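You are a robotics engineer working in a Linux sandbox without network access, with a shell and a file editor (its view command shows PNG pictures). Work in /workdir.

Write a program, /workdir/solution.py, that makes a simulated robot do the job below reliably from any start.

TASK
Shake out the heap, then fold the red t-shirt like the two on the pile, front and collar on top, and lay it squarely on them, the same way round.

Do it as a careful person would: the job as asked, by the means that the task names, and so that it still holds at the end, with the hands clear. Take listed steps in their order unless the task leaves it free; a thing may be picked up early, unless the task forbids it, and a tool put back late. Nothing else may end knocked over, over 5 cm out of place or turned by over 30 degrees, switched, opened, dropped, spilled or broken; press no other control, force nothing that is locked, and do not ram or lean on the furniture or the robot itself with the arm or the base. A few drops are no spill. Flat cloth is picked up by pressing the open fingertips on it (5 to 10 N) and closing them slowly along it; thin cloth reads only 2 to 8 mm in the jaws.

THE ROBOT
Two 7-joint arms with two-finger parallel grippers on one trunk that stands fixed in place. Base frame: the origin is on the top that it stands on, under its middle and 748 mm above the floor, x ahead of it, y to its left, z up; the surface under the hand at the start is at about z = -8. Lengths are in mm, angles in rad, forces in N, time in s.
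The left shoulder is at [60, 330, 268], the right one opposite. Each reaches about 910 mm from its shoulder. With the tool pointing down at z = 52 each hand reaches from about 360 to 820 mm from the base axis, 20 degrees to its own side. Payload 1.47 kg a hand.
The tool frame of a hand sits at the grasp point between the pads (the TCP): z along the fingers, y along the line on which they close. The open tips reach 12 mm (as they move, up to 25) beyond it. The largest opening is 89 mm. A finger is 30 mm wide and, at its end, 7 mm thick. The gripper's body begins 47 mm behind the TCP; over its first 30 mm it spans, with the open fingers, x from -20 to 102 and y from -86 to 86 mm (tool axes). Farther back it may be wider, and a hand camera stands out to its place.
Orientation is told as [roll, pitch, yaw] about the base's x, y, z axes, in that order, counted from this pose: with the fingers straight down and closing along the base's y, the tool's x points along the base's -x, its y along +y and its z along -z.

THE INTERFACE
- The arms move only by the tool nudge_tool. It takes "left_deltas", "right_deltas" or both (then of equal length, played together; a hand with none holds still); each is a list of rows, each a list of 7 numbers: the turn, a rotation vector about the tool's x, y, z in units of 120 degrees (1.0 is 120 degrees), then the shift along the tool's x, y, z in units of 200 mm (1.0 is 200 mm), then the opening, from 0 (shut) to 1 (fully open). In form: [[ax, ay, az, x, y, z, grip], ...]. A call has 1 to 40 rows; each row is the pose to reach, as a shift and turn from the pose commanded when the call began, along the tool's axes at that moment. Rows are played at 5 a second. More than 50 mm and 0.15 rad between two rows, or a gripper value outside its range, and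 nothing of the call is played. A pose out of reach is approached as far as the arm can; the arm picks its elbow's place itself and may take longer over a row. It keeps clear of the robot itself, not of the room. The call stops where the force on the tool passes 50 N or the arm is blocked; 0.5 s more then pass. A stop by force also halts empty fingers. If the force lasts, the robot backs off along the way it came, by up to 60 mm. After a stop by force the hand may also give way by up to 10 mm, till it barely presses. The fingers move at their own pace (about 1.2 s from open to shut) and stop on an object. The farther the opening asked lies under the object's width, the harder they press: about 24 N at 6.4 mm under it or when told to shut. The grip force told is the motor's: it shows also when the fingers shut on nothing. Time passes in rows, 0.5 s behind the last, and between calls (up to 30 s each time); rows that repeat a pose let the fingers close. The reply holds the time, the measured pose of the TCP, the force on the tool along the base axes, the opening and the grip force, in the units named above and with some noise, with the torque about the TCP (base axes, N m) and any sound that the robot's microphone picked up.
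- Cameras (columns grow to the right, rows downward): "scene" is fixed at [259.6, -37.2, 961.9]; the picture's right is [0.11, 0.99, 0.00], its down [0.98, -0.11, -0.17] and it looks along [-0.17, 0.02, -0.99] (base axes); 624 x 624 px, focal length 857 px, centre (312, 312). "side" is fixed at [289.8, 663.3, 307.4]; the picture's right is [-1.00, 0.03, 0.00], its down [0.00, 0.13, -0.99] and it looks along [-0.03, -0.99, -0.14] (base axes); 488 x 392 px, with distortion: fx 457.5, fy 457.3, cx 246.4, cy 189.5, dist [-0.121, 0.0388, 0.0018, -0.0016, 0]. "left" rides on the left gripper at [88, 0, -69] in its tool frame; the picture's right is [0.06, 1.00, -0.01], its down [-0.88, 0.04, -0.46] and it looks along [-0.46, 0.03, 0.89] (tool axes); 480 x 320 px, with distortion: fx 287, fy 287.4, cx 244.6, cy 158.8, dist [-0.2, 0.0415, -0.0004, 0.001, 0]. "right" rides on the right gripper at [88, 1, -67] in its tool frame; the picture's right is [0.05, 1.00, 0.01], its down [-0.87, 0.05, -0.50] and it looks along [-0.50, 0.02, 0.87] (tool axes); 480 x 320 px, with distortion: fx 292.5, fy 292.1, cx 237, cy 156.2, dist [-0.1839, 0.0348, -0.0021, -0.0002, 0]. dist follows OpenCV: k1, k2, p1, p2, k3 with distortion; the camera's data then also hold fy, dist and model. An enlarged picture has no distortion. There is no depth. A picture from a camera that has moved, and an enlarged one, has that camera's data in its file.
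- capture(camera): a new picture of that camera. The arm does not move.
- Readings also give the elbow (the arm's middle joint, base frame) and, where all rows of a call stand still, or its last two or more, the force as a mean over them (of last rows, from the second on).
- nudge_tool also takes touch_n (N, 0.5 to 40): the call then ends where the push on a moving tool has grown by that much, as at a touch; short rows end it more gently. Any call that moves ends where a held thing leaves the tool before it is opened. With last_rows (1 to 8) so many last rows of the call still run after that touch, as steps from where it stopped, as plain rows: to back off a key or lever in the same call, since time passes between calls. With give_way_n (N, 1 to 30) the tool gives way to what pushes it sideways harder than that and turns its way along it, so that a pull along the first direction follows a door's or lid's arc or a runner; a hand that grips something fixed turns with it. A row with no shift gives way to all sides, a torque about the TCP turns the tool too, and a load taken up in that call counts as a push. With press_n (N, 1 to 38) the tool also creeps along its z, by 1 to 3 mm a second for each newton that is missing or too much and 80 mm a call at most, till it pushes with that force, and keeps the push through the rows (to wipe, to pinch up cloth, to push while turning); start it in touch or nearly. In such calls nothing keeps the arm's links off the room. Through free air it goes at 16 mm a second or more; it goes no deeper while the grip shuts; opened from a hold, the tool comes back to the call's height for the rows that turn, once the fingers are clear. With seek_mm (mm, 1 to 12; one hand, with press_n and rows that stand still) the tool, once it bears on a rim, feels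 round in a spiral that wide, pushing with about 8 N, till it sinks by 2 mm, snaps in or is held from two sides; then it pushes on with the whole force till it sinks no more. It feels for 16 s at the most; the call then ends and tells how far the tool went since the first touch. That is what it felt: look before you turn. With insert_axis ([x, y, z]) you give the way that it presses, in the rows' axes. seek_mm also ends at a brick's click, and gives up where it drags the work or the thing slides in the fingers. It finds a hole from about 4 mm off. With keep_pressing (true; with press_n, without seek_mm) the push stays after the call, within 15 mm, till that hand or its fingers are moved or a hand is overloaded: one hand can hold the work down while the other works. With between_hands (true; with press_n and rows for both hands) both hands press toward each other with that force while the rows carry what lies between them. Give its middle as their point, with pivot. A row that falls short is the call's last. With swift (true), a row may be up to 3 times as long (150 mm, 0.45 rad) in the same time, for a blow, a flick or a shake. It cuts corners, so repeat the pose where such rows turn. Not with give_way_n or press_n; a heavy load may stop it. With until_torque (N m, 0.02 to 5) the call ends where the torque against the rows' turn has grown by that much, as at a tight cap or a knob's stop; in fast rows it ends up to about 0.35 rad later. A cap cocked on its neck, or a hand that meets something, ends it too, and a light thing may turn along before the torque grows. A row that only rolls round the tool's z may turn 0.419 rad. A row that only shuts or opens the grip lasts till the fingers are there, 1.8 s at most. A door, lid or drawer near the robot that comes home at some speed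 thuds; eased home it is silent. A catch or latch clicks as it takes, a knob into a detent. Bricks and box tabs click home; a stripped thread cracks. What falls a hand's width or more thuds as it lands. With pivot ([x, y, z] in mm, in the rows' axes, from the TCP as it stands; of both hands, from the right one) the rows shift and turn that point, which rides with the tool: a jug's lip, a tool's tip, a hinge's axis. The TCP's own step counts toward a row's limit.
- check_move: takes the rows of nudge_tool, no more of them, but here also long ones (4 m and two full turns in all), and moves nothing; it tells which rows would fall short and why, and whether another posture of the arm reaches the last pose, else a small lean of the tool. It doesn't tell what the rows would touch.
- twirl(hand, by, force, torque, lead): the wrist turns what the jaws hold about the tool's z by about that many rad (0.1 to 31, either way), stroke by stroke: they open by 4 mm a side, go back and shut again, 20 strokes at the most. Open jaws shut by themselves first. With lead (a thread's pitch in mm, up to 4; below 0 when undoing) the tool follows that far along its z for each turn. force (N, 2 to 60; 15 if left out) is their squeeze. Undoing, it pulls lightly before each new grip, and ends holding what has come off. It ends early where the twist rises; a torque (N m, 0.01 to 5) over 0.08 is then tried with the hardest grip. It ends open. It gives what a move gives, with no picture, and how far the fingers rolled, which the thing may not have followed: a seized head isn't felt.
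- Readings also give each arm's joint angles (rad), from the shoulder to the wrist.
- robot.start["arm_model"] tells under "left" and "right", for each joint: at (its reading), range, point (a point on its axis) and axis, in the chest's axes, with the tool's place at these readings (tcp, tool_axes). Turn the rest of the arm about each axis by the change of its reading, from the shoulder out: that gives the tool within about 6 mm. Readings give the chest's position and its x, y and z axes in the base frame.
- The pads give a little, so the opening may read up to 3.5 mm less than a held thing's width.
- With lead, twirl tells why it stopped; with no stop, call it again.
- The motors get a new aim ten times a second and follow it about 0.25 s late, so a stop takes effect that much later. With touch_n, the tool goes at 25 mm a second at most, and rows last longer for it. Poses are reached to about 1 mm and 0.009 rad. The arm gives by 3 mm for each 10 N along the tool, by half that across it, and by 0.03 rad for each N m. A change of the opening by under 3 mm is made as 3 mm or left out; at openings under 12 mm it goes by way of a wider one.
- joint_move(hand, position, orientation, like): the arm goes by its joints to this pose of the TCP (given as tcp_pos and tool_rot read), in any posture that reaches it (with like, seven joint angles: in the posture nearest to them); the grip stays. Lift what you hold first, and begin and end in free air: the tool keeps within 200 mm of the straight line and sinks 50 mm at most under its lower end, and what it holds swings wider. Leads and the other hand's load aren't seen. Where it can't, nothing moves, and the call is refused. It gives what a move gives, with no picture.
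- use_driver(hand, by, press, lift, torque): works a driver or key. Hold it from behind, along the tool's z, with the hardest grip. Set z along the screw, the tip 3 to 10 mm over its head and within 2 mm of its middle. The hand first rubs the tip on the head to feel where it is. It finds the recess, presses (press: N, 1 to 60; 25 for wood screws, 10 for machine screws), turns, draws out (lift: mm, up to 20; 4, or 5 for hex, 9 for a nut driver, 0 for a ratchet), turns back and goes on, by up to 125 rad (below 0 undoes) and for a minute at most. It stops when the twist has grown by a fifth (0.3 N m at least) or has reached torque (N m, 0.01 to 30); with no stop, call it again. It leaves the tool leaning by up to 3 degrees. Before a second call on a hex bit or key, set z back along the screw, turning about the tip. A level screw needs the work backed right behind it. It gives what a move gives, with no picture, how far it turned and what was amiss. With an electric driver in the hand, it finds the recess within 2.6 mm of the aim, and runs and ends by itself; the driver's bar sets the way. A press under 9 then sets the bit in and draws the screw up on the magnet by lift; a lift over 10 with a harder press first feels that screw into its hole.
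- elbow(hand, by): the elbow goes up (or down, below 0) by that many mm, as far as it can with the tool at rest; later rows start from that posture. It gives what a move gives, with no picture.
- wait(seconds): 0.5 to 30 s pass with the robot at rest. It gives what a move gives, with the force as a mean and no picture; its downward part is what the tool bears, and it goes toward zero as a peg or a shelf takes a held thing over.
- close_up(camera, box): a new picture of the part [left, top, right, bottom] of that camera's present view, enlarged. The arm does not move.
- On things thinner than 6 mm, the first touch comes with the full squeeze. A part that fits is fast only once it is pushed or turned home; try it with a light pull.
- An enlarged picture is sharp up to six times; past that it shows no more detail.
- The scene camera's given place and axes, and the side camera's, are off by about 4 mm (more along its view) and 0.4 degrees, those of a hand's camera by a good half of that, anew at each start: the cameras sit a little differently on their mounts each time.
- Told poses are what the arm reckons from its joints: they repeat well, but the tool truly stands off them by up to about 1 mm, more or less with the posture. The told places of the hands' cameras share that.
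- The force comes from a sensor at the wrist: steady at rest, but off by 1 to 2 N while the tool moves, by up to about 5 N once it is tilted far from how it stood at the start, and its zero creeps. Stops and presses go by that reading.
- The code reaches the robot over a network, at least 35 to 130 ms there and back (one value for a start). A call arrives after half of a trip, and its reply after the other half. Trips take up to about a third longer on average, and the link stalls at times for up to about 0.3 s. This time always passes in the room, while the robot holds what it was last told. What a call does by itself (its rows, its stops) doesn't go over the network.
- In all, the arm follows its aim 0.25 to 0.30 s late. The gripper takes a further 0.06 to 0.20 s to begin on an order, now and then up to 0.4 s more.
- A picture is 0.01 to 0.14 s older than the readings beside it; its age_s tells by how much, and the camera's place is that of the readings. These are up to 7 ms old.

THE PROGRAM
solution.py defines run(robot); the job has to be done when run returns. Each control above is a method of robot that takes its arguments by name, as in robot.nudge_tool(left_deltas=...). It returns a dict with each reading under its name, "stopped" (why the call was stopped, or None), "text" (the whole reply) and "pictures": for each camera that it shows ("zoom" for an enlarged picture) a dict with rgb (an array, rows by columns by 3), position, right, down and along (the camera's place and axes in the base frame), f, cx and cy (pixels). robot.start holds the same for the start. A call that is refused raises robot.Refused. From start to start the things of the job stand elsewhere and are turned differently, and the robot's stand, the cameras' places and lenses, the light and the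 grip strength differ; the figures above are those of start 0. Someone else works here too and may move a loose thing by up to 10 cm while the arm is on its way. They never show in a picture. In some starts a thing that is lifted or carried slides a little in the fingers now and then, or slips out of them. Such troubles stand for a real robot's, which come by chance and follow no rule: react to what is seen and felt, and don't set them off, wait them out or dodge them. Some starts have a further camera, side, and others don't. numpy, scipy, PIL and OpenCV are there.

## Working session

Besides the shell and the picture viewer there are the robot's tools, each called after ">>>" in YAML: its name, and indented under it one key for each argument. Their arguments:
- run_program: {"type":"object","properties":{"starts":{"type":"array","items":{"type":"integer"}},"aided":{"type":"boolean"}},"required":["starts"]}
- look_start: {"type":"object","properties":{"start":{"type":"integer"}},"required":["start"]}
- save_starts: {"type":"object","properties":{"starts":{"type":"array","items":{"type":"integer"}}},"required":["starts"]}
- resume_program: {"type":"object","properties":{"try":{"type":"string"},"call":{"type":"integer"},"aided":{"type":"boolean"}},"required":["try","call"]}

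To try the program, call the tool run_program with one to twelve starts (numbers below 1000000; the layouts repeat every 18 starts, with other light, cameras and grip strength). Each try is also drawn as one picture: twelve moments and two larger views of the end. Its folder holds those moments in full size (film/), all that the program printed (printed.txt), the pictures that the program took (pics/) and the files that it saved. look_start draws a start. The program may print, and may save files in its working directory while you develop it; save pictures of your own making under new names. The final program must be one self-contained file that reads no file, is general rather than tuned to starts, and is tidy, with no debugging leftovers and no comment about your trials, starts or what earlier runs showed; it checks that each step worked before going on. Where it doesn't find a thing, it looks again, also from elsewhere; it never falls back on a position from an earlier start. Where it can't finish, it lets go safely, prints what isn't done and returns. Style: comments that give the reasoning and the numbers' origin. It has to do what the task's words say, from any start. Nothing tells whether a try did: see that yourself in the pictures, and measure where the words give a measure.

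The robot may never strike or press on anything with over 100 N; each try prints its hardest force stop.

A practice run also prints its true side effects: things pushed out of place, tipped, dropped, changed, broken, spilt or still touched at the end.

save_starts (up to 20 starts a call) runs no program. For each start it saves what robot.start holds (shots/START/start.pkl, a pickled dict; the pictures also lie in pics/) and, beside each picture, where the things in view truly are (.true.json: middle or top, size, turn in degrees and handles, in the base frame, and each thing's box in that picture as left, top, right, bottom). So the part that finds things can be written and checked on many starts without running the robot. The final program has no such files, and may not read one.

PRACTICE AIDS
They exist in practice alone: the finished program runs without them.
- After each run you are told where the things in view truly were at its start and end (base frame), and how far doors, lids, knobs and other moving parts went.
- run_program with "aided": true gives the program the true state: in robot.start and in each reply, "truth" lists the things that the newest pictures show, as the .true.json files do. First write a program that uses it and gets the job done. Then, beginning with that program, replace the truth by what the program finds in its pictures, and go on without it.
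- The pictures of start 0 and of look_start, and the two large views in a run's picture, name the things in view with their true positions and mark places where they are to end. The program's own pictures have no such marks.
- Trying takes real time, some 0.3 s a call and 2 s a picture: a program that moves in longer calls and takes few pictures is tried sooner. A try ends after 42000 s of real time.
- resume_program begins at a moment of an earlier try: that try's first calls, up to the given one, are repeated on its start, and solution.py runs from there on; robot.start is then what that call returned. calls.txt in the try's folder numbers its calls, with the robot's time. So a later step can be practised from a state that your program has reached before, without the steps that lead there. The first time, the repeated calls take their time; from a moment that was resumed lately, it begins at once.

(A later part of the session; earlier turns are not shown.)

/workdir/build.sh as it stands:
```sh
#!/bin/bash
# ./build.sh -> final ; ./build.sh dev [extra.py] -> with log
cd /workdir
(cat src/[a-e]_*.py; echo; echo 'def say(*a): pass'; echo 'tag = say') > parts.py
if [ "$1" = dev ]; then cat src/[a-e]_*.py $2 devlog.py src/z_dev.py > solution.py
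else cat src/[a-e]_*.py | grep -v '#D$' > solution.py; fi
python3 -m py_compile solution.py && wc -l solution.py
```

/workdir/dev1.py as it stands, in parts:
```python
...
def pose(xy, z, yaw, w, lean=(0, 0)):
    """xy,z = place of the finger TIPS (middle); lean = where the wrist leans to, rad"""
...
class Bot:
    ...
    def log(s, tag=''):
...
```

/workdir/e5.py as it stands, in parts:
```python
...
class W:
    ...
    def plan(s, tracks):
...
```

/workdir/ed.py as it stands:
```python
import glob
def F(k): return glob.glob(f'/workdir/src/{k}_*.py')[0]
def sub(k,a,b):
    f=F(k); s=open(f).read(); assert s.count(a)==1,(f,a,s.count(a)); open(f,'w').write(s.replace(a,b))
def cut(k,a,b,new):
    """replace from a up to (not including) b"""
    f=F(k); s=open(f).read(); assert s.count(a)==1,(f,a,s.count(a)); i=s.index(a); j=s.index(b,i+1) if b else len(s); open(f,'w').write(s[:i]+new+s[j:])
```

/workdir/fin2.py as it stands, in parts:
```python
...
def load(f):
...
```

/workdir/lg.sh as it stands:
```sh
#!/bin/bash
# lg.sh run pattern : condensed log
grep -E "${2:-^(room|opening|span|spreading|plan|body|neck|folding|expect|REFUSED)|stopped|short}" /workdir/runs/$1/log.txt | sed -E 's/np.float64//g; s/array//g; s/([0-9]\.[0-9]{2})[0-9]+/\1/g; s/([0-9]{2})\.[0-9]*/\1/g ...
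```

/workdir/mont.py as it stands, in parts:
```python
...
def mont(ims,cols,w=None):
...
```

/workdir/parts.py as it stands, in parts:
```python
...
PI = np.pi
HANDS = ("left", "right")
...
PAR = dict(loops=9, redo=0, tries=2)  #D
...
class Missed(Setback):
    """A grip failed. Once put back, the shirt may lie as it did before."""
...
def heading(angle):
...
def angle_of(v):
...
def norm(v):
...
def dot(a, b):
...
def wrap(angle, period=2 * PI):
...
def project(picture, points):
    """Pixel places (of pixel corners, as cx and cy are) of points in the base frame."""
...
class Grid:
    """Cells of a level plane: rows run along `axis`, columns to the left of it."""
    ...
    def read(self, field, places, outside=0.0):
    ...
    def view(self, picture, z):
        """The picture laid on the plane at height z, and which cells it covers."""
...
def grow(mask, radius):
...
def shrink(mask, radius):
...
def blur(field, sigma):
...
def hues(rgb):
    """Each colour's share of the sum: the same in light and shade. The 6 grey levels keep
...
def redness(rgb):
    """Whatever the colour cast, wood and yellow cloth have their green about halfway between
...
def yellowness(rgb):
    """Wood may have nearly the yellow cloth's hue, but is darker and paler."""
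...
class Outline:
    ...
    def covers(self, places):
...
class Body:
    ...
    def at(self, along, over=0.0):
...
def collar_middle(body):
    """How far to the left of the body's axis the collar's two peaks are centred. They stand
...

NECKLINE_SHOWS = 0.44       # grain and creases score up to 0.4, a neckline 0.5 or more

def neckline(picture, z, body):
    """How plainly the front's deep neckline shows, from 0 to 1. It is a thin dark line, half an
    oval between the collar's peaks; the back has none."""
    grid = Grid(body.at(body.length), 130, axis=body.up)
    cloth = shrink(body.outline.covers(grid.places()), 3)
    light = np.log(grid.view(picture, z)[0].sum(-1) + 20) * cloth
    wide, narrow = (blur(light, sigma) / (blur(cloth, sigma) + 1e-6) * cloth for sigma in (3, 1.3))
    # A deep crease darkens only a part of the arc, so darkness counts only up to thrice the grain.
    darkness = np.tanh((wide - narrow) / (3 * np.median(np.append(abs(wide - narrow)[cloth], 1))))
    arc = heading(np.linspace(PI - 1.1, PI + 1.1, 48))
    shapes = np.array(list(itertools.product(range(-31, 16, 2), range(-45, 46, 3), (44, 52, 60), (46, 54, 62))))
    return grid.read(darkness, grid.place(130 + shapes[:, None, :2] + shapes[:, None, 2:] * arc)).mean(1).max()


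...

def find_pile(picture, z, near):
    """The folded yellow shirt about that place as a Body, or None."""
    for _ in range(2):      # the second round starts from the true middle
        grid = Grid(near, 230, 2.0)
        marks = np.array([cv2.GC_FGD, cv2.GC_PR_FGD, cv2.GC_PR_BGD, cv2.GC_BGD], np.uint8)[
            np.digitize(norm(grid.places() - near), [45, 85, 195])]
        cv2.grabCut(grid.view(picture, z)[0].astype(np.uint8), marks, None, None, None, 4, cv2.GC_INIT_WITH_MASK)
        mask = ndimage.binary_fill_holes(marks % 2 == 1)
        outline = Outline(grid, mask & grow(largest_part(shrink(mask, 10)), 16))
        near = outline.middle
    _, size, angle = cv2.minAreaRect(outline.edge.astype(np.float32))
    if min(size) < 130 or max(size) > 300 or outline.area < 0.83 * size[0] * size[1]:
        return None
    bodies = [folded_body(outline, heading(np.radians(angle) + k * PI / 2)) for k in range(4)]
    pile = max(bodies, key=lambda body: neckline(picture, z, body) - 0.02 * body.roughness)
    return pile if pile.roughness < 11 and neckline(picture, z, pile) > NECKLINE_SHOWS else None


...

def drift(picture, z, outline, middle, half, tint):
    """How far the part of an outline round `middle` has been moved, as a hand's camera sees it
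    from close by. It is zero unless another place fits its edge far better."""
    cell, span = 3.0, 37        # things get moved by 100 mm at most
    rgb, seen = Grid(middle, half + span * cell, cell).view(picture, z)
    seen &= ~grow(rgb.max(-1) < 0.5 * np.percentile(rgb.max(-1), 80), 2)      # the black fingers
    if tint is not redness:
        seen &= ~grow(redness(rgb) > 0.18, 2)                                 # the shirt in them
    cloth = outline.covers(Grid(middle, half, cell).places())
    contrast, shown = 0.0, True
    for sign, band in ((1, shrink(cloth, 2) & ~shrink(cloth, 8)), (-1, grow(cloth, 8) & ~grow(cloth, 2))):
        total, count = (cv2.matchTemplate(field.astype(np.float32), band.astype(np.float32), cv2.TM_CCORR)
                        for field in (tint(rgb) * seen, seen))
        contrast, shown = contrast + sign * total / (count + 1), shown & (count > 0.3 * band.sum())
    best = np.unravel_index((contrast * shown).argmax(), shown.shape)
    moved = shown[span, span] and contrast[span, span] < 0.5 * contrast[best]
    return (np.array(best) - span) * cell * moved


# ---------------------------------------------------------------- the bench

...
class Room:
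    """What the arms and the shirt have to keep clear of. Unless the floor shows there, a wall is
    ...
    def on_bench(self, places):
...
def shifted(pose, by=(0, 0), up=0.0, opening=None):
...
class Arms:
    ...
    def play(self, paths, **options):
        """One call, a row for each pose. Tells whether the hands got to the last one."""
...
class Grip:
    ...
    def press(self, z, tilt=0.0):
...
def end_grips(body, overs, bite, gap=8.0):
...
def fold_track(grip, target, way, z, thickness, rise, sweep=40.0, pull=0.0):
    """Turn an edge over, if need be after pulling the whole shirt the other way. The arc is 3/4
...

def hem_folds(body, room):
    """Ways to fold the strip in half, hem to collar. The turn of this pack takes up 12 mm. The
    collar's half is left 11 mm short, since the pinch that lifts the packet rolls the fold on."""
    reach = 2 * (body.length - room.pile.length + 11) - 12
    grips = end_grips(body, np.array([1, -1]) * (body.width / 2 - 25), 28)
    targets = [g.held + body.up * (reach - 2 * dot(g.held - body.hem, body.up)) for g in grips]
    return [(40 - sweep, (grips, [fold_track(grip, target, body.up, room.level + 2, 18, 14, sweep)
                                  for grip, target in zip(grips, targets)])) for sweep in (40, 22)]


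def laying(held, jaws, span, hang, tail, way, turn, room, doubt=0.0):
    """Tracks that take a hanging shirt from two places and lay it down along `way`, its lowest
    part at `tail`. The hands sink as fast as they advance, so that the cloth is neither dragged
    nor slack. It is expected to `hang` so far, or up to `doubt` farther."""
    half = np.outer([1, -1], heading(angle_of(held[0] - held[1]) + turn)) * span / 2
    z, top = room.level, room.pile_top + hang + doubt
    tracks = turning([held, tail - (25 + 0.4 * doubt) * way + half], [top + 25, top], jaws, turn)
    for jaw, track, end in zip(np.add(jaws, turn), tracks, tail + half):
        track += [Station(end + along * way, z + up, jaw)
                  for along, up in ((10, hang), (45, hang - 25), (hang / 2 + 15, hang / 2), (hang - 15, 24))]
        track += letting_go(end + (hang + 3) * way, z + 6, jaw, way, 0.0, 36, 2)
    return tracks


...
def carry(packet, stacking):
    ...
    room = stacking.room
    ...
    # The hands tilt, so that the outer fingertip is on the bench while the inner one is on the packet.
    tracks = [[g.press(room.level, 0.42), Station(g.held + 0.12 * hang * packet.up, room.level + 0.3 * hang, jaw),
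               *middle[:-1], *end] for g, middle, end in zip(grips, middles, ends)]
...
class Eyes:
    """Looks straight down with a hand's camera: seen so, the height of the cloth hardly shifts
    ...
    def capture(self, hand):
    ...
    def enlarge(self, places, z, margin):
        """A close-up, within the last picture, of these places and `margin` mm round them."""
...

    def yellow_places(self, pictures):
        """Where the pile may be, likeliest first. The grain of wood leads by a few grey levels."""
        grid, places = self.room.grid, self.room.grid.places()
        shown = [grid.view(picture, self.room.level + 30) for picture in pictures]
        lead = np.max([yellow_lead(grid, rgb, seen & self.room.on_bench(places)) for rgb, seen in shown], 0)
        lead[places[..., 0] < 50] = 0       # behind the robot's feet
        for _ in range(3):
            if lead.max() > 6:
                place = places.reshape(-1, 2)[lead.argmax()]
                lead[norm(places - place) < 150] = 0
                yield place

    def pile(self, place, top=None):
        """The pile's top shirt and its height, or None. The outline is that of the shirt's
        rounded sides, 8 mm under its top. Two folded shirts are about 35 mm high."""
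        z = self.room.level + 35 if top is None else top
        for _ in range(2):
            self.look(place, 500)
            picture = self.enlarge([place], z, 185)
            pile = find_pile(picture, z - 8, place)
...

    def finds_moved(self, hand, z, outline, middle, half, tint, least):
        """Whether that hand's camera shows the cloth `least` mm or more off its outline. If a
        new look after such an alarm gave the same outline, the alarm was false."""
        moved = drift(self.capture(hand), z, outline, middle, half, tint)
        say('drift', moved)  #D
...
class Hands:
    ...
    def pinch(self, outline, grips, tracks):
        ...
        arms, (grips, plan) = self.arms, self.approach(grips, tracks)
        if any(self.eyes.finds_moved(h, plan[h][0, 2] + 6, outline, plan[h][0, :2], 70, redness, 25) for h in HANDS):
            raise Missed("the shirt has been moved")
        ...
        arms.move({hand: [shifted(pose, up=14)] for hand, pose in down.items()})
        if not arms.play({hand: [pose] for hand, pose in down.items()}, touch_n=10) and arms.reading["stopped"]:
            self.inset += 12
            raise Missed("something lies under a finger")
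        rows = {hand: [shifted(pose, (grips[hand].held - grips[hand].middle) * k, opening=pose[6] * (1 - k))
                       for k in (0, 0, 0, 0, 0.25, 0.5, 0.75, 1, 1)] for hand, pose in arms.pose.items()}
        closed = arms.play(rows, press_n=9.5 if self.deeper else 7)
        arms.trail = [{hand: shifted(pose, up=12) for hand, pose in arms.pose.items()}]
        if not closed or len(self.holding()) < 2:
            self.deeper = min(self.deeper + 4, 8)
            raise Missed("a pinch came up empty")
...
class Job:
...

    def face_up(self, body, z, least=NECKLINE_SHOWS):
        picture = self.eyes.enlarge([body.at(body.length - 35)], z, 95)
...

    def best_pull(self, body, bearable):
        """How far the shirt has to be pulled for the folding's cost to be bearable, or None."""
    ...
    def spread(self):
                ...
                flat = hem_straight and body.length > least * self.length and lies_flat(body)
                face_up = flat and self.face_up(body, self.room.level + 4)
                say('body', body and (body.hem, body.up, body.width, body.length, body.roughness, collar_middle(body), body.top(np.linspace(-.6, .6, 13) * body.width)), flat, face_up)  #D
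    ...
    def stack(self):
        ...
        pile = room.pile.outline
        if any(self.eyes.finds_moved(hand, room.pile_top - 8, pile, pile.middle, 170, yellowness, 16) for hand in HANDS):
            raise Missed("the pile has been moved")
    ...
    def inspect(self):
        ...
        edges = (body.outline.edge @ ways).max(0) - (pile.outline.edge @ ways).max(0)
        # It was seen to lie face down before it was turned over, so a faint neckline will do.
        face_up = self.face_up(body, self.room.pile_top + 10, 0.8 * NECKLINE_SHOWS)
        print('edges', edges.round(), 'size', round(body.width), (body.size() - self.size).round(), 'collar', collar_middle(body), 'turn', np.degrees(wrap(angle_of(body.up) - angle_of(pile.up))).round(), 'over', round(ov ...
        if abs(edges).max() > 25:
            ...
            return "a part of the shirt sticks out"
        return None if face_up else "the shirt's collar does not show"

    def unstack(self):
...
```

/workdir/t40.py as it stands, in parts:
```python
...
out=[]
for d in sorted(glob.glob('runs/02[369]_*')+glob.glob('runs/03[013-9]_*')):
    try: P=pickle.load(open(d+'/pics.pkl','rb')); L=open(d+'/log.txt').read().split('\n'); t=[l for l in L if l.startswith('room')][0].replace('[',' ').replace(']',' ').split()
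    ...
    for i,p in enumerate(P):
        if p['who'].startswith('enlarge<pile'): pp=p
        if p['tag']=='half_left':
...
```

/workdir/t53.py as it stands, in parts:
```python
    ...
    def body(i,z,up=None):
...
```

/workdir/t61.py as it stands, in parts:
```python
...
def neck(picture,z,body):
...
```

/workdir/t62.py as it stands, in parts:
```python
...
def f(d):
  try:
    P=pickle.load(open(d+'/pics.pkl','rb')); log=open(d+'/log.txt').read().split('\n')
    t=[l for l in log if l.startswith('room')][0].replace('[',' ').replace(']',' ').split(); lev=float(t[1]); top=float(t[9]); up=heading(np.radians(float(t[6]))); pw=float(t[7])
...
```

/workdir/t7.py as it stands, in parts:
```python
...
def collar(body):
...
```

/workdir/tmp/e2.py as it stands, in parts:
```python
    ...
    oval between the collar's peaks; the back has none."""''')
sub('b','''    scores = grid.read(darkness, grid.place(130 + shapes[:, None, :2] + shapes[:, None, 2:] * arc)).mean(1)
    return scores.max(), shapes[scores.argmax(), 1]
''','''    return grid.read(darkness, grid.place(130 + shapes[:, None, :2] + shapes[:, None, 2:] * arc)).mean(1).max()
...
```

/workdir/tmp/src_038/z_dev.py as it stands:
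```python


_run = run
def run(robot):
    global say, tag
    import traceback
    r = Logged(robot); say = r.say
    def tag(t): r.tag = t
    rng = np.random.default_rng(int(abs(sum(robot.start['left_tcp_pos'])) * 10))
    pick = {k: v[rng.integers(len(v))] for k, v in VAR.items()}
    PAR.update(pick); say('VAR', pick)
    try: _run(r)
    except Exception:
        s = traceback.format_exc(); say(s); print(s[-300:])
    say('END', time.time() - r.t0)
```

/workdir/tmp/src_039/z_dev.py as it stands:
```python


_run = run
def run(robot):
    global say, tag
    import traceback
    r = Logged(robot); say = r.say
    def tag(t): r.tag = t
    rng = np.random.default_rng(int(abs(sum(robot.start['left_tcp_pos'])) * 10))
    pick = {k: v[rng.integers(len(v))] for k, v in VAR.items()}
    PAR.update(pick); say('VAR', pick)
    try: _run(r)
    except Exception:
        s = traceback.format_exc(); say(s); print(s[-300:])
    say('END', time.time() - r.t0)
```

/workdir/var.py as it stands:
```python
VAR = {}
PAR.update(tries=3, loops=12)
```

```bash
cd /workdir && cat > t65.py <<'E'
# find_pile on close-ups in which the wood is recoloured to the pile's colour
import pickle,numpy as np,sys
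from parts import *; from data import PILES,ZT,DIRS; from mont import mont
from multiprocessing import Pool
O=pickle.load(open('tmp/ov.pkl','rb'))
def centre(p,z):
    ray=p['along']+(240-p['cx'])/p['f']*p['right']+(160-p['cy'])/p['f']*p['down']; return (p['position']+ray*(z-p['position'][2])/ray[2])[:2]
def hard(n):
    p=O[n]['pile'][0]; z=ZT[n%18]+27; c=centre(p,z); b=find_pile(p,z,c)
    if b is None: return None
    px=project(p,np.column_stack([b.outline.edge,np.full(len(b.outline.edge),z)]))-.5
    m=cv2.fillPoly(np.zeros(p['rgb'].shape[:2],np.uint8),[px.round().astype(np.int32)],1)>0
    rgb=p['rgb'].astype(float); ring=grow(m,45)&~grow(m,15)
    cl,gr=np.median(rgb[m],0),np.median(rgb[ring],0)
    h=hues(rgb); a,bb=hues(cl),hues(gr)
    w=np.clip((h-bb)@(a-bb)/dot(a-bb,a-bb),0,1)*grow(m,3); w[shrink(m,3)]=1
    out=np.clip(rgb*(w[...,None]+(1-w[...,None])*cl/gr*[1.08,1.02,.9]),0,255).astype(np.uint8)
    return n,dict(p,rgb=out),p,z,c,b
if __name__=='__main__':
    H=[h for h in Pool(2).map(hard,[n for n in sorted(O) if O[n]['pile']]) if h]
    pickle.dump(H,open('tmp/hard.pkl','wb')); print(len(H))
E
cat > t66.py <<'E'
import pickle,numpy as np,sys
from parts import *; from mont import mont
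from multiprocessing import Pool
H=pickle.load(open('tmp/hard.pkl','rb'))[::int(sys.argv[1])]
K=int(sys.argv[2])
def f(h):
    n,z,c,b=h[0],*h[3:]; p=h[K]
    r=find_pile(p,z,b.outline.middle+30*heading(n*1.))
    im=np.ascontiguousarray(p['rgb'][:,:,::-1])
    if r is None: return n,None,im
    cv2.polylines(im,[project(p,np.column_stack([r.outline.edge,np.full(len(r.outline.edge),z)])).astype(np.int32)],True,(0,0,255),1)
    return n,[norm(r.hem-b.hem),r.width-b.width,r.length-b.length,np.degrees(wrap(angle_of(r.up)-angle_of(b.up)))],im
R=Pool(2).map(f,H); bad=[r for r in R if r[1] is None or abs(np.array(r[1])).max()>8]
print(len(R),'none',sum(r[1] is None for r in R),'bad',len(bad)); G=np.array([r[1] for r in R if r[1] is not None and abs(np.array(r[1])).max()<=8]); print(G.mean(0).round(1),G.std(0).round(1))
print([(r[0],r[1] and np.round(r[1]).astype(int).tolist()) for r in bad][:16])
if bad: cv2.imwrite('tmp/a.png',mont([r[2] for r in bad[:12]],4,300))
E
OMP_NUM_THREADS=1 timeout 400 python3 t65.py; OMP_NUM_THREADS=1 timeout 170 python3 t66.py 4 1
```

```text
217
55 none 0 bad 0
[ 0.8 -0.4 -0.2 -0.1] [0.8 1.6 1.9 0.3]
[]
```

View /workdir/tmp/a.png

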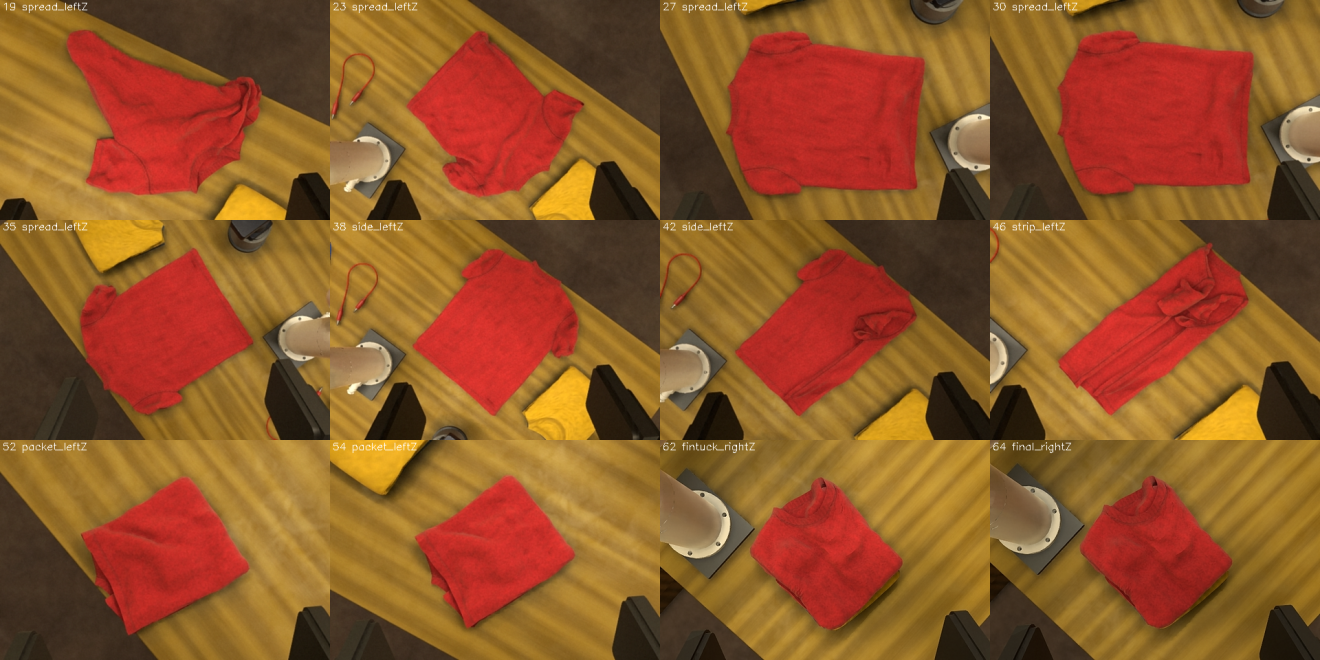

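```bash
cd /workdir && cat > e1.py <<'E'
from ed import *
sub('b','''def find_pile(picture, z, near):''','''def framing(grid, rgb, seen):
    """How plainly edges frame a yellowish square of 190 +- 40 mm at each cell, from 0 to 1. This
    finds the pile even on wood of its own colour, whose grain has edges only one way."""
    sides, colour = [], blur(np.log(rgb + 8), 0.7)
    for axis in (0, 1):
        steps = np.tanh(norm(np.gradient(colour, axis=axis)) / 0.15) * seen
        lines = ndimage.uniform_filter1d(steps, int(130 / grid.cell), 1 - axis)
        edges, within = (ndimage.maximum_filter1d(lines, int(span / grid.cell), axis) for span in (44, 110))
        sides += [np.roll(edges, s * int(96 / grid.cell), axis) - within for s in (1, -1)]
    yellow = blur(yellowness(rgb) * seen, 20 / grid.cell)
    return np.sort(sides, 0)[:2].mean(0) * (yellow > 0.6 * yellow.max())


def find_pile(picture, z, near):''')
cut('e','''    def yellow_places(self''','''    def pile(self, place''','''    def yellow_places(self, pictures):
        """Where the pile may be, likeliest first. Bare wood leads by up to 6 grey levels, and
        seems framed by up to 0.2."""
        def score(measure, grid, picture):
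            rgb, seen = grid.view(picture, room.level + 30)
            return grid.read(measure(grid, rgb, seen & room.on_bench(grid.places())), places)

        room, places = self.room, self.room.grid.places()
        lead = np.max([score(yellow_lead, room.grid, picture) / 6 for picture in pictures]
                      + [score(framing, Grid(picture["position"][:2], 600, 4.0, axis), picture) / 0.2
                         for picture in pictures for axis in heading(np.arange(6) * PI / 12)], 0)
        lead[places[..., 0] < 50] = 0       # behind the robot's feet
        for _ in range(3):
            if lead.max() > 1:
                place = places.reshape(-1, 2)[lead.argmax()]
                lead[norm(places - place) < 150] = 0
                yield place

''')
E
PYTHONPATH=. python3 e1.py; ./build.sh dev var.py; cat > t67.py <<'E'
import pickle,numpy as np,glob
from parts import *; from data import PILES,ZT,DIRS
from multiprocessing import Pool
O=pickle.load(open('tmp/ov.pkl','rb')); RM=pickle.load(open('tmp/rooms.pkl','rb'))
def f(n):
    e=Eyes.__new__(Eyes); e.room=Room(); e.room.ahead,e.room.depth=RM[n][1:]
    pl=list(e.yellow_places(O[n]['ov'])); return n,[int(norm(p-PILES[n%18])) for p in pl],[p.astype(int).tolist() for p in pl]
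R=Pool(2).map(f,sorted(O))
for r in R:
    if not r[1] or r[1][0]>45: print(r[0]%18,r)
p=O[748]['ov'][0]; b=find_pile(p,23,np.array([r for r in R if r[0]==748][0][2][0],float)); print(b and (b.outline.middle,b.up,b.width,b.length))
E
OMP_NUM_THREADS=1 timeout 500 python3 t67.py
```

```text
2332 solution.py
13 (13, [], [])
13 (391, [], [])
13 (409, [], [])
13 (427, [], [])
13 (463, [47], [[190, 560]])
13 (535, [51], [[194, 560]])
(array([153.26786637, 160.70701238]), array([0.99726775, 0.07387168]), np.float64(176.33333333333334), np.float64(216.5))
```

```bash
cd /workdir && cat > e1.py <<'E'
from ed import *
cut('b','''def drift(picture''','''# ---------------------------------------------------------------- the bench''','''def drift(pictures, z, outline, middle, half, tint):
    """How far the part of an outline round `middle` has been moved, as the hands' cameras see it
    from close by. It is zero unless another place shows its edge plainly, and far better."""
    cell, span = 3.0, 37        # things get moved by 100 mm at most
    fields = 0.0
    for picture in pictures:
        rgb, seen = Grid(middle, half + span * cell, cell).view(picture, z)
        seen &= ~grow(rgb.max(-1) < 0.5 * np.percentile(rgb.max(-1), 80), 2)      # the black fingers
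        if tint is not redness:
            seen &= ~grow(redness(rgb) > 0.18, 2)                                 # the shirt in them
        fields = fields + np.array([tint(rgb) * seen, seen], np.float32)
    cloth = outline.covers(Grid(middle, half, cell).places())
    contrast, shown = 0.0, True
    for sign, band in ((1, shrink(cloth, 2) & ~shrink(cloth, 8)), (-1, grow(cloth, 8) & ~grow(cloth, 2))):
        total, count = (cv2.matchTemplate(field, band.astype(np.float32), cv2.TM_CCORR) for field in fields)
        contrast, shown = contrast + sign * total / (count + 1), shown & (count > 0.3 * band.sum())
    best = np.unravel_index((contrast * shown).argmax(), shown.shape)
    plain = 0.1 if tint is redness else 15
    PAR['c'] = contrast[span, span], contrast[best], shown[span, span]  #D
    moved = shown[span, span] and contrast[best] > max(2 * contrast[span, span], plain)
    return (np.array(best) - span) * cell * moved


''')
sub('e','''    def finds_moved(self, hand, z, outline, middle, half, tint, least):
        """Whether that hand's camera shows the cloth `least` mm or more off its outline. If a
        new look after such an alarm gave the same outline, the alarm was false."""
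        moved = drift(self.capture(hand), z,''','''    def finds_moved(self, hands, z, outline, middle, half, tint, least):
        """Whether these hands' cameras show the cloth `least` mm or more off its outline. If a
        new look after such an alarm gave the same outline, the alarm was false."""
        moved = drift(map(self.capture, hands), z,''')
sub('e','''finds_moved(h, plan[h]''','''finds_moved([h], plan[h]''')
sub('e','''if any(self.eyes.finds_moved(hand, room.pile_top - 8, pile, pile.middle, 170, yellowness, 16) for hand in HANDS):''','''if self.eyes.finds_moved(HANDS, room.pile_top - 8, pile, pile.middle, 170, yellowness, 16):''')
E
PYTHONPATH=. python3 e1.py; ./build.sh dev var.py; cat > t68.py <<'E'
import pickle,numpy as np,glob,os
from parts import *
from multiprocessing import Pool
def centre(p,z):
    ray=p['along']+(240-p['cx'])/p['f']*p['right']+(160-p['cy'])/p['f']*p['down']; return (p['position']+ray*(z-p['position'][2])/ray[2])[:2]
def g(d):
  try:
    P=pickle.load(open(d+'/pics.pkl','rb')); top=float([l for l in open(d+'/log.txt') if l.startswith('room')][0].replace('[',' ').replace(']',' ').split()[9])
    I=[i for i,p in enumerate(P) if p['tag'].startswith('hang') and not p['tag'].endswith('Z')][:2]
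    pp=[p for p in P[:I[0]] if p['who'].startswith('enlarge<pile')][-1]; pile=find_pile(pp,top-8,centre(pp,top))
    return d[-3:],[{k:v for k,v in P[i].items() if k!='truth'} for i in I],top,pile
  except Exception as e: return None
def f(h):
    n,pics,top,pile=h; o=pile.outline; m=drift(pics,top-8,o,o.middle,170,yellowness); c=PAR['c']; E=[]
    for k in range(4):
        by=(30+20*k)*heading(int(n)+2.*k); o=pile.moved(by).outline; E.append(int(norm(drift(pics,top-8,o,o.middle,170,yellowness)+by)))
    return n,int(norm(m)),int(c[0]),int(c[1]),int(c[2]),E
if not os.path.exists('tmp/hang.pkl'):
    pickle.dump([h for h in Pool(2).map(g,sorted(glob.glob('runs/02[369]_*')+glob.glob('runs/0[34]?_*'))) if h and h[3]],open('tmp/hang.pkl','wb'))
R=Pool(2).map(f,pickle.load(open('tmp/hang.pkl','rb')))
print(len(R),'alarms',[r for r in R if r[1]],'unshown',[r[0] for r in R if not r[4]])
print(*[r for r in sorted(R,key=lambda r:r[2]/max(r[3],1))][:12],sep='\n'); E=np.array([r[5] for r in R]); print((E<12).mean(0),np.median(E,0))
E
OMP_NUM_THREADS=1 timeout 560 python3 t68.py
```

```text
2336 solution.py
94 alarms [] unshown []
('619', 0, 18, 26, 1, [50, 52, 53, 52])
('667', 0, 22, 25, 1, [22, 19, 20, 21])
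('517', 0, 80, 90, 1, [8, 9, 8, 9])
('481', 0, 52, 58, 1, [30, 10, 11, 12])
('620', 0, 45, 50, 1, [1, 16, 14, 90])
('528', 0, 72, 79, 1, [30, 8, 9, 9])
('499', 0, 83, 91, 1, [9, 8, 9, 8])
('679', 0, 79, 86, 1, [9, 9, 7, 10])
('612', 0, 23, 25, 1, [5, 50, 5, 206])
('360', 0, 25, 27, 1, [10, 11, 9, 10])
('550', 0, 64, 69, 1, [30, 8, 10, 8])
('633', 0, 39, 42, 1, [6, 50, 5, 7])
[0.71276596 0.82978723 0.91489362 0.93617021] [6. 5. 5. 5.]
```

```bash
cd /workdir && OMP_NUM_THREADS=1 timeout 500 python3 t53.py '040_*' | cut -c1-120; echo; OMP_NUM_THREADS=1 timeout 500 python3 t53.py '038_*,039_*' | tail -1; echo; ./lg.sh 040_start720 . 200 | grep -B3 -A2 "fell short\|fall short" | tail -12 | cut -c1-200
```

```text
n L pile psz strip pk pksz first flen e0 e1 turn gain
734 14 216 219 438 226 227 214 212 [ 2 -5] [ 1 -4] 6 -13
749 11 218 218 432 218 219 219 216 [2 7] [1 6] -77 0
727 7 218 219 430 228 239 221 216 [-8 11] [-8 11] 15 -18
731 11 222 223 428 224 226 225 216 [-1  2] [-2  2] -93 -1
730 10 212 216 446 238 238 223 222 [-5 12] [-3  9] -88 -15
720 0 220 222 436 222 230 231 226 [-6 15] [-6 15] 48 1
728 8 222 223 432 214 228 234 232 [18 -7] [19 -7] -159 6
726 6 216 218 440 220 223 230 226 [8 6] [8 6] -135 7
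747 9 220 223 440 224 226 236 230 [13  3] [14  3] -42 10
729 9 218 220 436 214 215 241 230 [14  7] [14  7] -43 26
pile 218.2 2.9; psz 220.1 2.4; strip 435.8 5.2; pk 222.8 6.8; pksz 227.1 7.1; first 227.4 8.0; flen 222.6 6.8; 

pile 218.4 3.6; psz 220.8 2.8; strip 435.8 3.1; pk 220.1 4.3; pksz 223.2 3.7; first 228.9 9.8; flen 223.1 8.9; 
```

```bash
cd /workdir && grep -n "neaten\|inspect\|let_go" runs/040_start720/log.txt | grep -v "swing<\| pic " | cut -c1-230 | tail -12; python3 fin.py '038_*' 250 6 final
```

```text
254:[3458s t=373.6] pat<neaten<work  | l [272 368 117] F[0.7, -0.5, 0.0] w33.5 el[-44 336 547] j7 -0.4
255:[3460s t=374.8] withdraw<pat<neaten<work  | l [353 367 189] F[0.7, -0.5, 0.0] w33.5 el[ 12 335 562] j7 -0.5 | r [ 191 -448  635] F[0.2, -0.1, 0.0] w42.1 el[ 120 -385  554] j7 0.0 right hand out of reach, approached as far as t
268:[3474s t=391.3] one_hand<stroke<square_up<neaten<work  | r [220 234 151] F[0.2, -0.1, 0.4] w60.5 el[ 102 -183  523] j7 0.3 right hand out of reach, approached as far as the arm can: row 6 (row 6: the arm would meet the other a
269:[3475s t=392.2] one_hand<stroke<square_up<neaten<work  | r [220 234 151] F[0.4, -0.1, 0.3] w60.5 el[ 102 -183  523] j7 0.3
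270:[3476s t=393.5] one_hand<stroke<square_up<neaten<work  | r [220 234 151] F[0.3, -0.2, 0.5] w56.5 el[ 102 -183  523] j7 0.3 right hand out of reach, approached as far as the arm can: row 1 (row 1: the arm would meet the other a
271:[3477s t=394.4] one_hand<stroke<square_up<neaten<work  | r [220 234 151] F[0.3, -0.2, 0.4] w56.5 el[ 102 -183  523] j7 0.3
272:[3478s t=395.3] stroke<square_up<neaten<work  | r [220 234 148] F[0.6, -0.3, 0.2] w56.5 el[ 102 -182  523] j7 0.3 right hand out of reach, approached as far as the arm can: row 1 (row 1: the arm would meet the other arm; short
273:[3479s t=396.2] stroke<square_up<neaten<work  | r [220 234 148] F[0.6, -0.3, 0.3] w56.5 el[ 102 -182  523] j7 0.3
274:[3479s t=397.0] stroke<square_up<neaten<work  | r [220 234 148] F[0.6, -0.2, 0.2] w56.5 el[ 102 -182  523] j7 0.3 right hand out of reach, approached as far as the arm can: row 1 (row 1: the arm would meet the other arm; short
275:[3481s t=398.8] let_go<work stopped in row 4 (left hand): the arm was blocked (arm near the other arm); the commanded pose is no | l [242 499 572] F[0.5, -0.9, -0.1] w88.6 el[ 69 348 565] j7 0.0 | r [221 236 169] F[0.3, -0.7, 
276:[3482s t=400.4] withdraw<let_go<work  | l [214 471 588] F[0.8, -0.1, -0.4] w88.6 el[ 51 337 565] j7 0.1 | r [247 206 178] F[0.2, 0.0, 0.2] w56.5 el[ 103 -209  536] j7 0.2
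277:[3483s t=401.3] withdraw<let_go<work  | l [214 471 588] F[0.9, -0.2, -0.4] w88.6 el[ 51 337 565] j7 0.1
```

View /workdir/tmp/a.png

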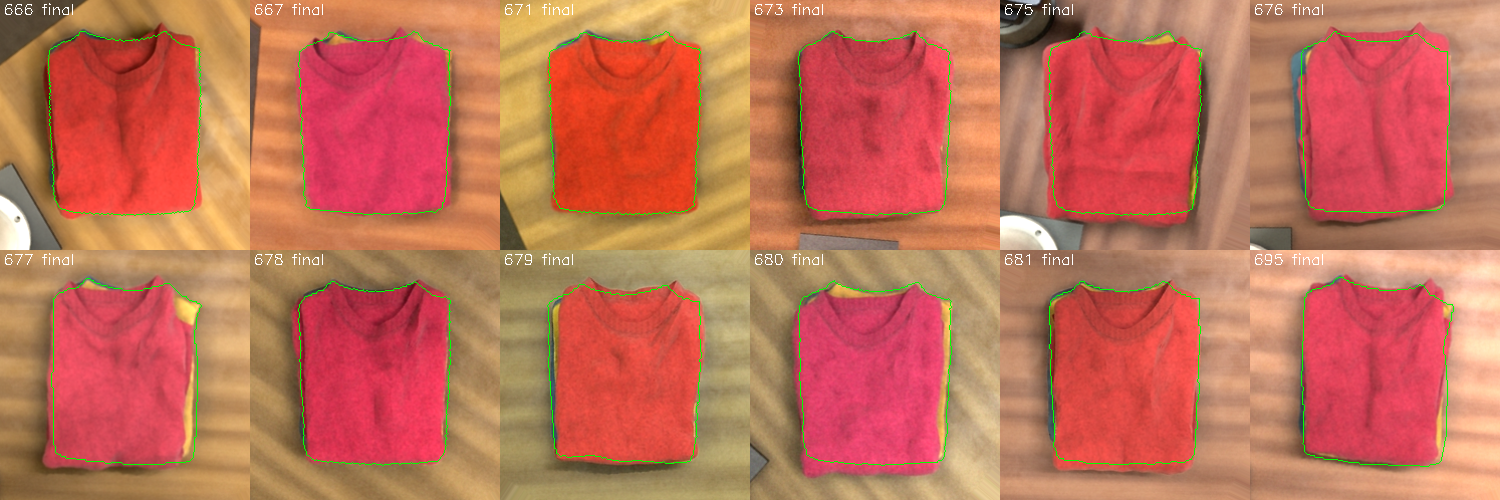

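```bash
cd /workdir && cat > e1.py <<'E'
from ed import *
sub('d','g.press(room.level, 0.42)','g.press(room.level, 0.3)')
cut('d','''def hem_folds(''','''def laying(''','''def hem_folds(body, room):
    """Ways to fold the strip in half, hem to collar. The turn of this pack takes up 12 mm. The
    collar's half is left short, since the pinch that lifts the packet rolls the fold on by half
    its bite."""
    grips, ways = end_grips(body, np.array([1, -1]) * (body.width / 2 - 25), 28), []
    for handicap, short, sweep in ((0, 15, 40), (18, 15, 22), (30, 11, 22)):
        reach = 2 * (body.length - room.pile.length + short) - 12
        targets = [g.held + body.up * (reach - 2 * dot(g.held - body.hem, body.up)) for g in grips]
        ways.append((handicap, (grips, [fold_track(grip, target, body.up, room.level + 2, 18, 14, sweep)
                                        for grip, target in zip(grips, targets)])))
    return ways


''')
sub('b','''NECKLINE_SHOWS = 0.44 ''','''Neckline = collections.namedtuple("Neckline", "plainness aside")
NECKLINE_SHOWS = 0.44 ''')
sub('b','''    """How plainly the front's deep neckline shows, from 0 to 1. It is a thin dark line, half an
    oval between the collar's peaks; the back has none."""''','''    """How plainly the front's deep Neckline shows, from 0 to 1, and how far off the body's axis.
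    It is a thin dark line, half an oval between the collar's peaks; the back has none."""''')
sub('b','''    return grid.read(darkness, grid.place(130 + shapes[:, None, :2] + shapes[:, None, 2:] * arc)).mean(1).max()''','''    scores = grid.read(darkness, grid.place(130 + shapes[:, None, :2] + shapes[:, None, 2:] * arc)).mean(1)
    return Neckline(scores.max(), shapes[scores.argmax(), 1])''')
sub('b','neckline(picture, z, body) - 0.02','neckline(picture, z, body).plainness - 0.02')
sub('b','neckline(picture, z, pile) > NECK','neckline(picture, z, pile).plainness > NECK')
cut('e','''    def face_up(self''','''    def best_pull(''','''    def see_neckline(self, body, z):
        return neckline(self.eyes.enlarge([body.at(body.length - 35)], z, 95), z, body)

''')
sub('e','flat and self.face_up(body, self.room.level + 4)','flat and self.see_neckline(body, self.room.level + 4).plainness > NECKLINE_SHOWS')
sub('e','''        # It was seen to lie face down before it was turned over, so a faint neckline will do.
        face_up = self.face_up(body, self.room.pile_top + 10, 0.8 * NECKLINE_SHOWS)
''','''        neck = self.see_neckline(body, self.room.pile_top + 10)
''')
sub('e',"'collar', collar_middle(body), 'turn'","'collar', neck.aside, 'turn'")
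sub('e',"round(body.roughness, 1), face_up)","round(body.roughness, 1), round(neck.plainness, 2))")
sub('e','''        return None if face_up else "the shirt's collar does not show"
''','''        if neck.plainness > NECKLINE_SHOWS and abs(neck.aside) > body.width / 6:
            return "the shirt's collar is not in its middle third"
        # It was seen to lie face down before it was turned over, so a faint neckline will do.
        return None if neck.plainness > 0.8 * NECKLINE_SHOWS else "the shirt's collar does not show"
''')
sub('e','''        if not arms.play({hand: [pose] for hand, pose in down.items()}, touch_n=10) and arms.reading["stopped"]:
            self.inset += 12
            raise Missed("something lies under a finger")
        rows = {hand: [shifted(pose, (grips[hand].held - grips[hand].middle) * k, opening=pose[6] * (1 - k))
                       for k in (0, 0, 0, 0, 0.25, 0.5, 0.75, 1, 1)] for hand, pose in arms.pose.items()}
''','''        arms.play({hand: [pose] for hand, pose in down.items()}, touch_n=10)
        early = bool(arms.reading["stopped"])
        if early and not self.inset:        # once both fingers are over the cloth, it is only thick
            self.inset = 14
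            raise Missed("something lies under a finger")
        shares = [0] * (8 if early else 4) + [0.25, 0.5, 0.75, 1, 1]
        rows = {hand: [shifted(pose, (grips[hand].held - grips[hand].middle) * k, opening=pose[6] * (1 - k))
                       for k in shares] for hand, pose in arms.pose.items()}
''')
E
PYTHONPATH=. python3 e1.py; printf 'VAR = {}\nPAR.update(tries=2, loops=14, redo=1)\n' > var2.py; ./build.sh dev var2.py; OMP_NUM_THREADS=1 timeout 550 python3 fake2.py 2>&1 | tail -8 | cut -c1-200
```

```text
2344 solution.py
body None False False
Trying again: the shirt has no two tips that can be taken.
   route left [3, 6, 6, 6, 9]
   route right [3, 6, 6, 6, 9]
body None False False
Trying again: the shirt has no two tips that can be taken.
The job is not done: the shirt would not lie flat.
60.778724193573
```

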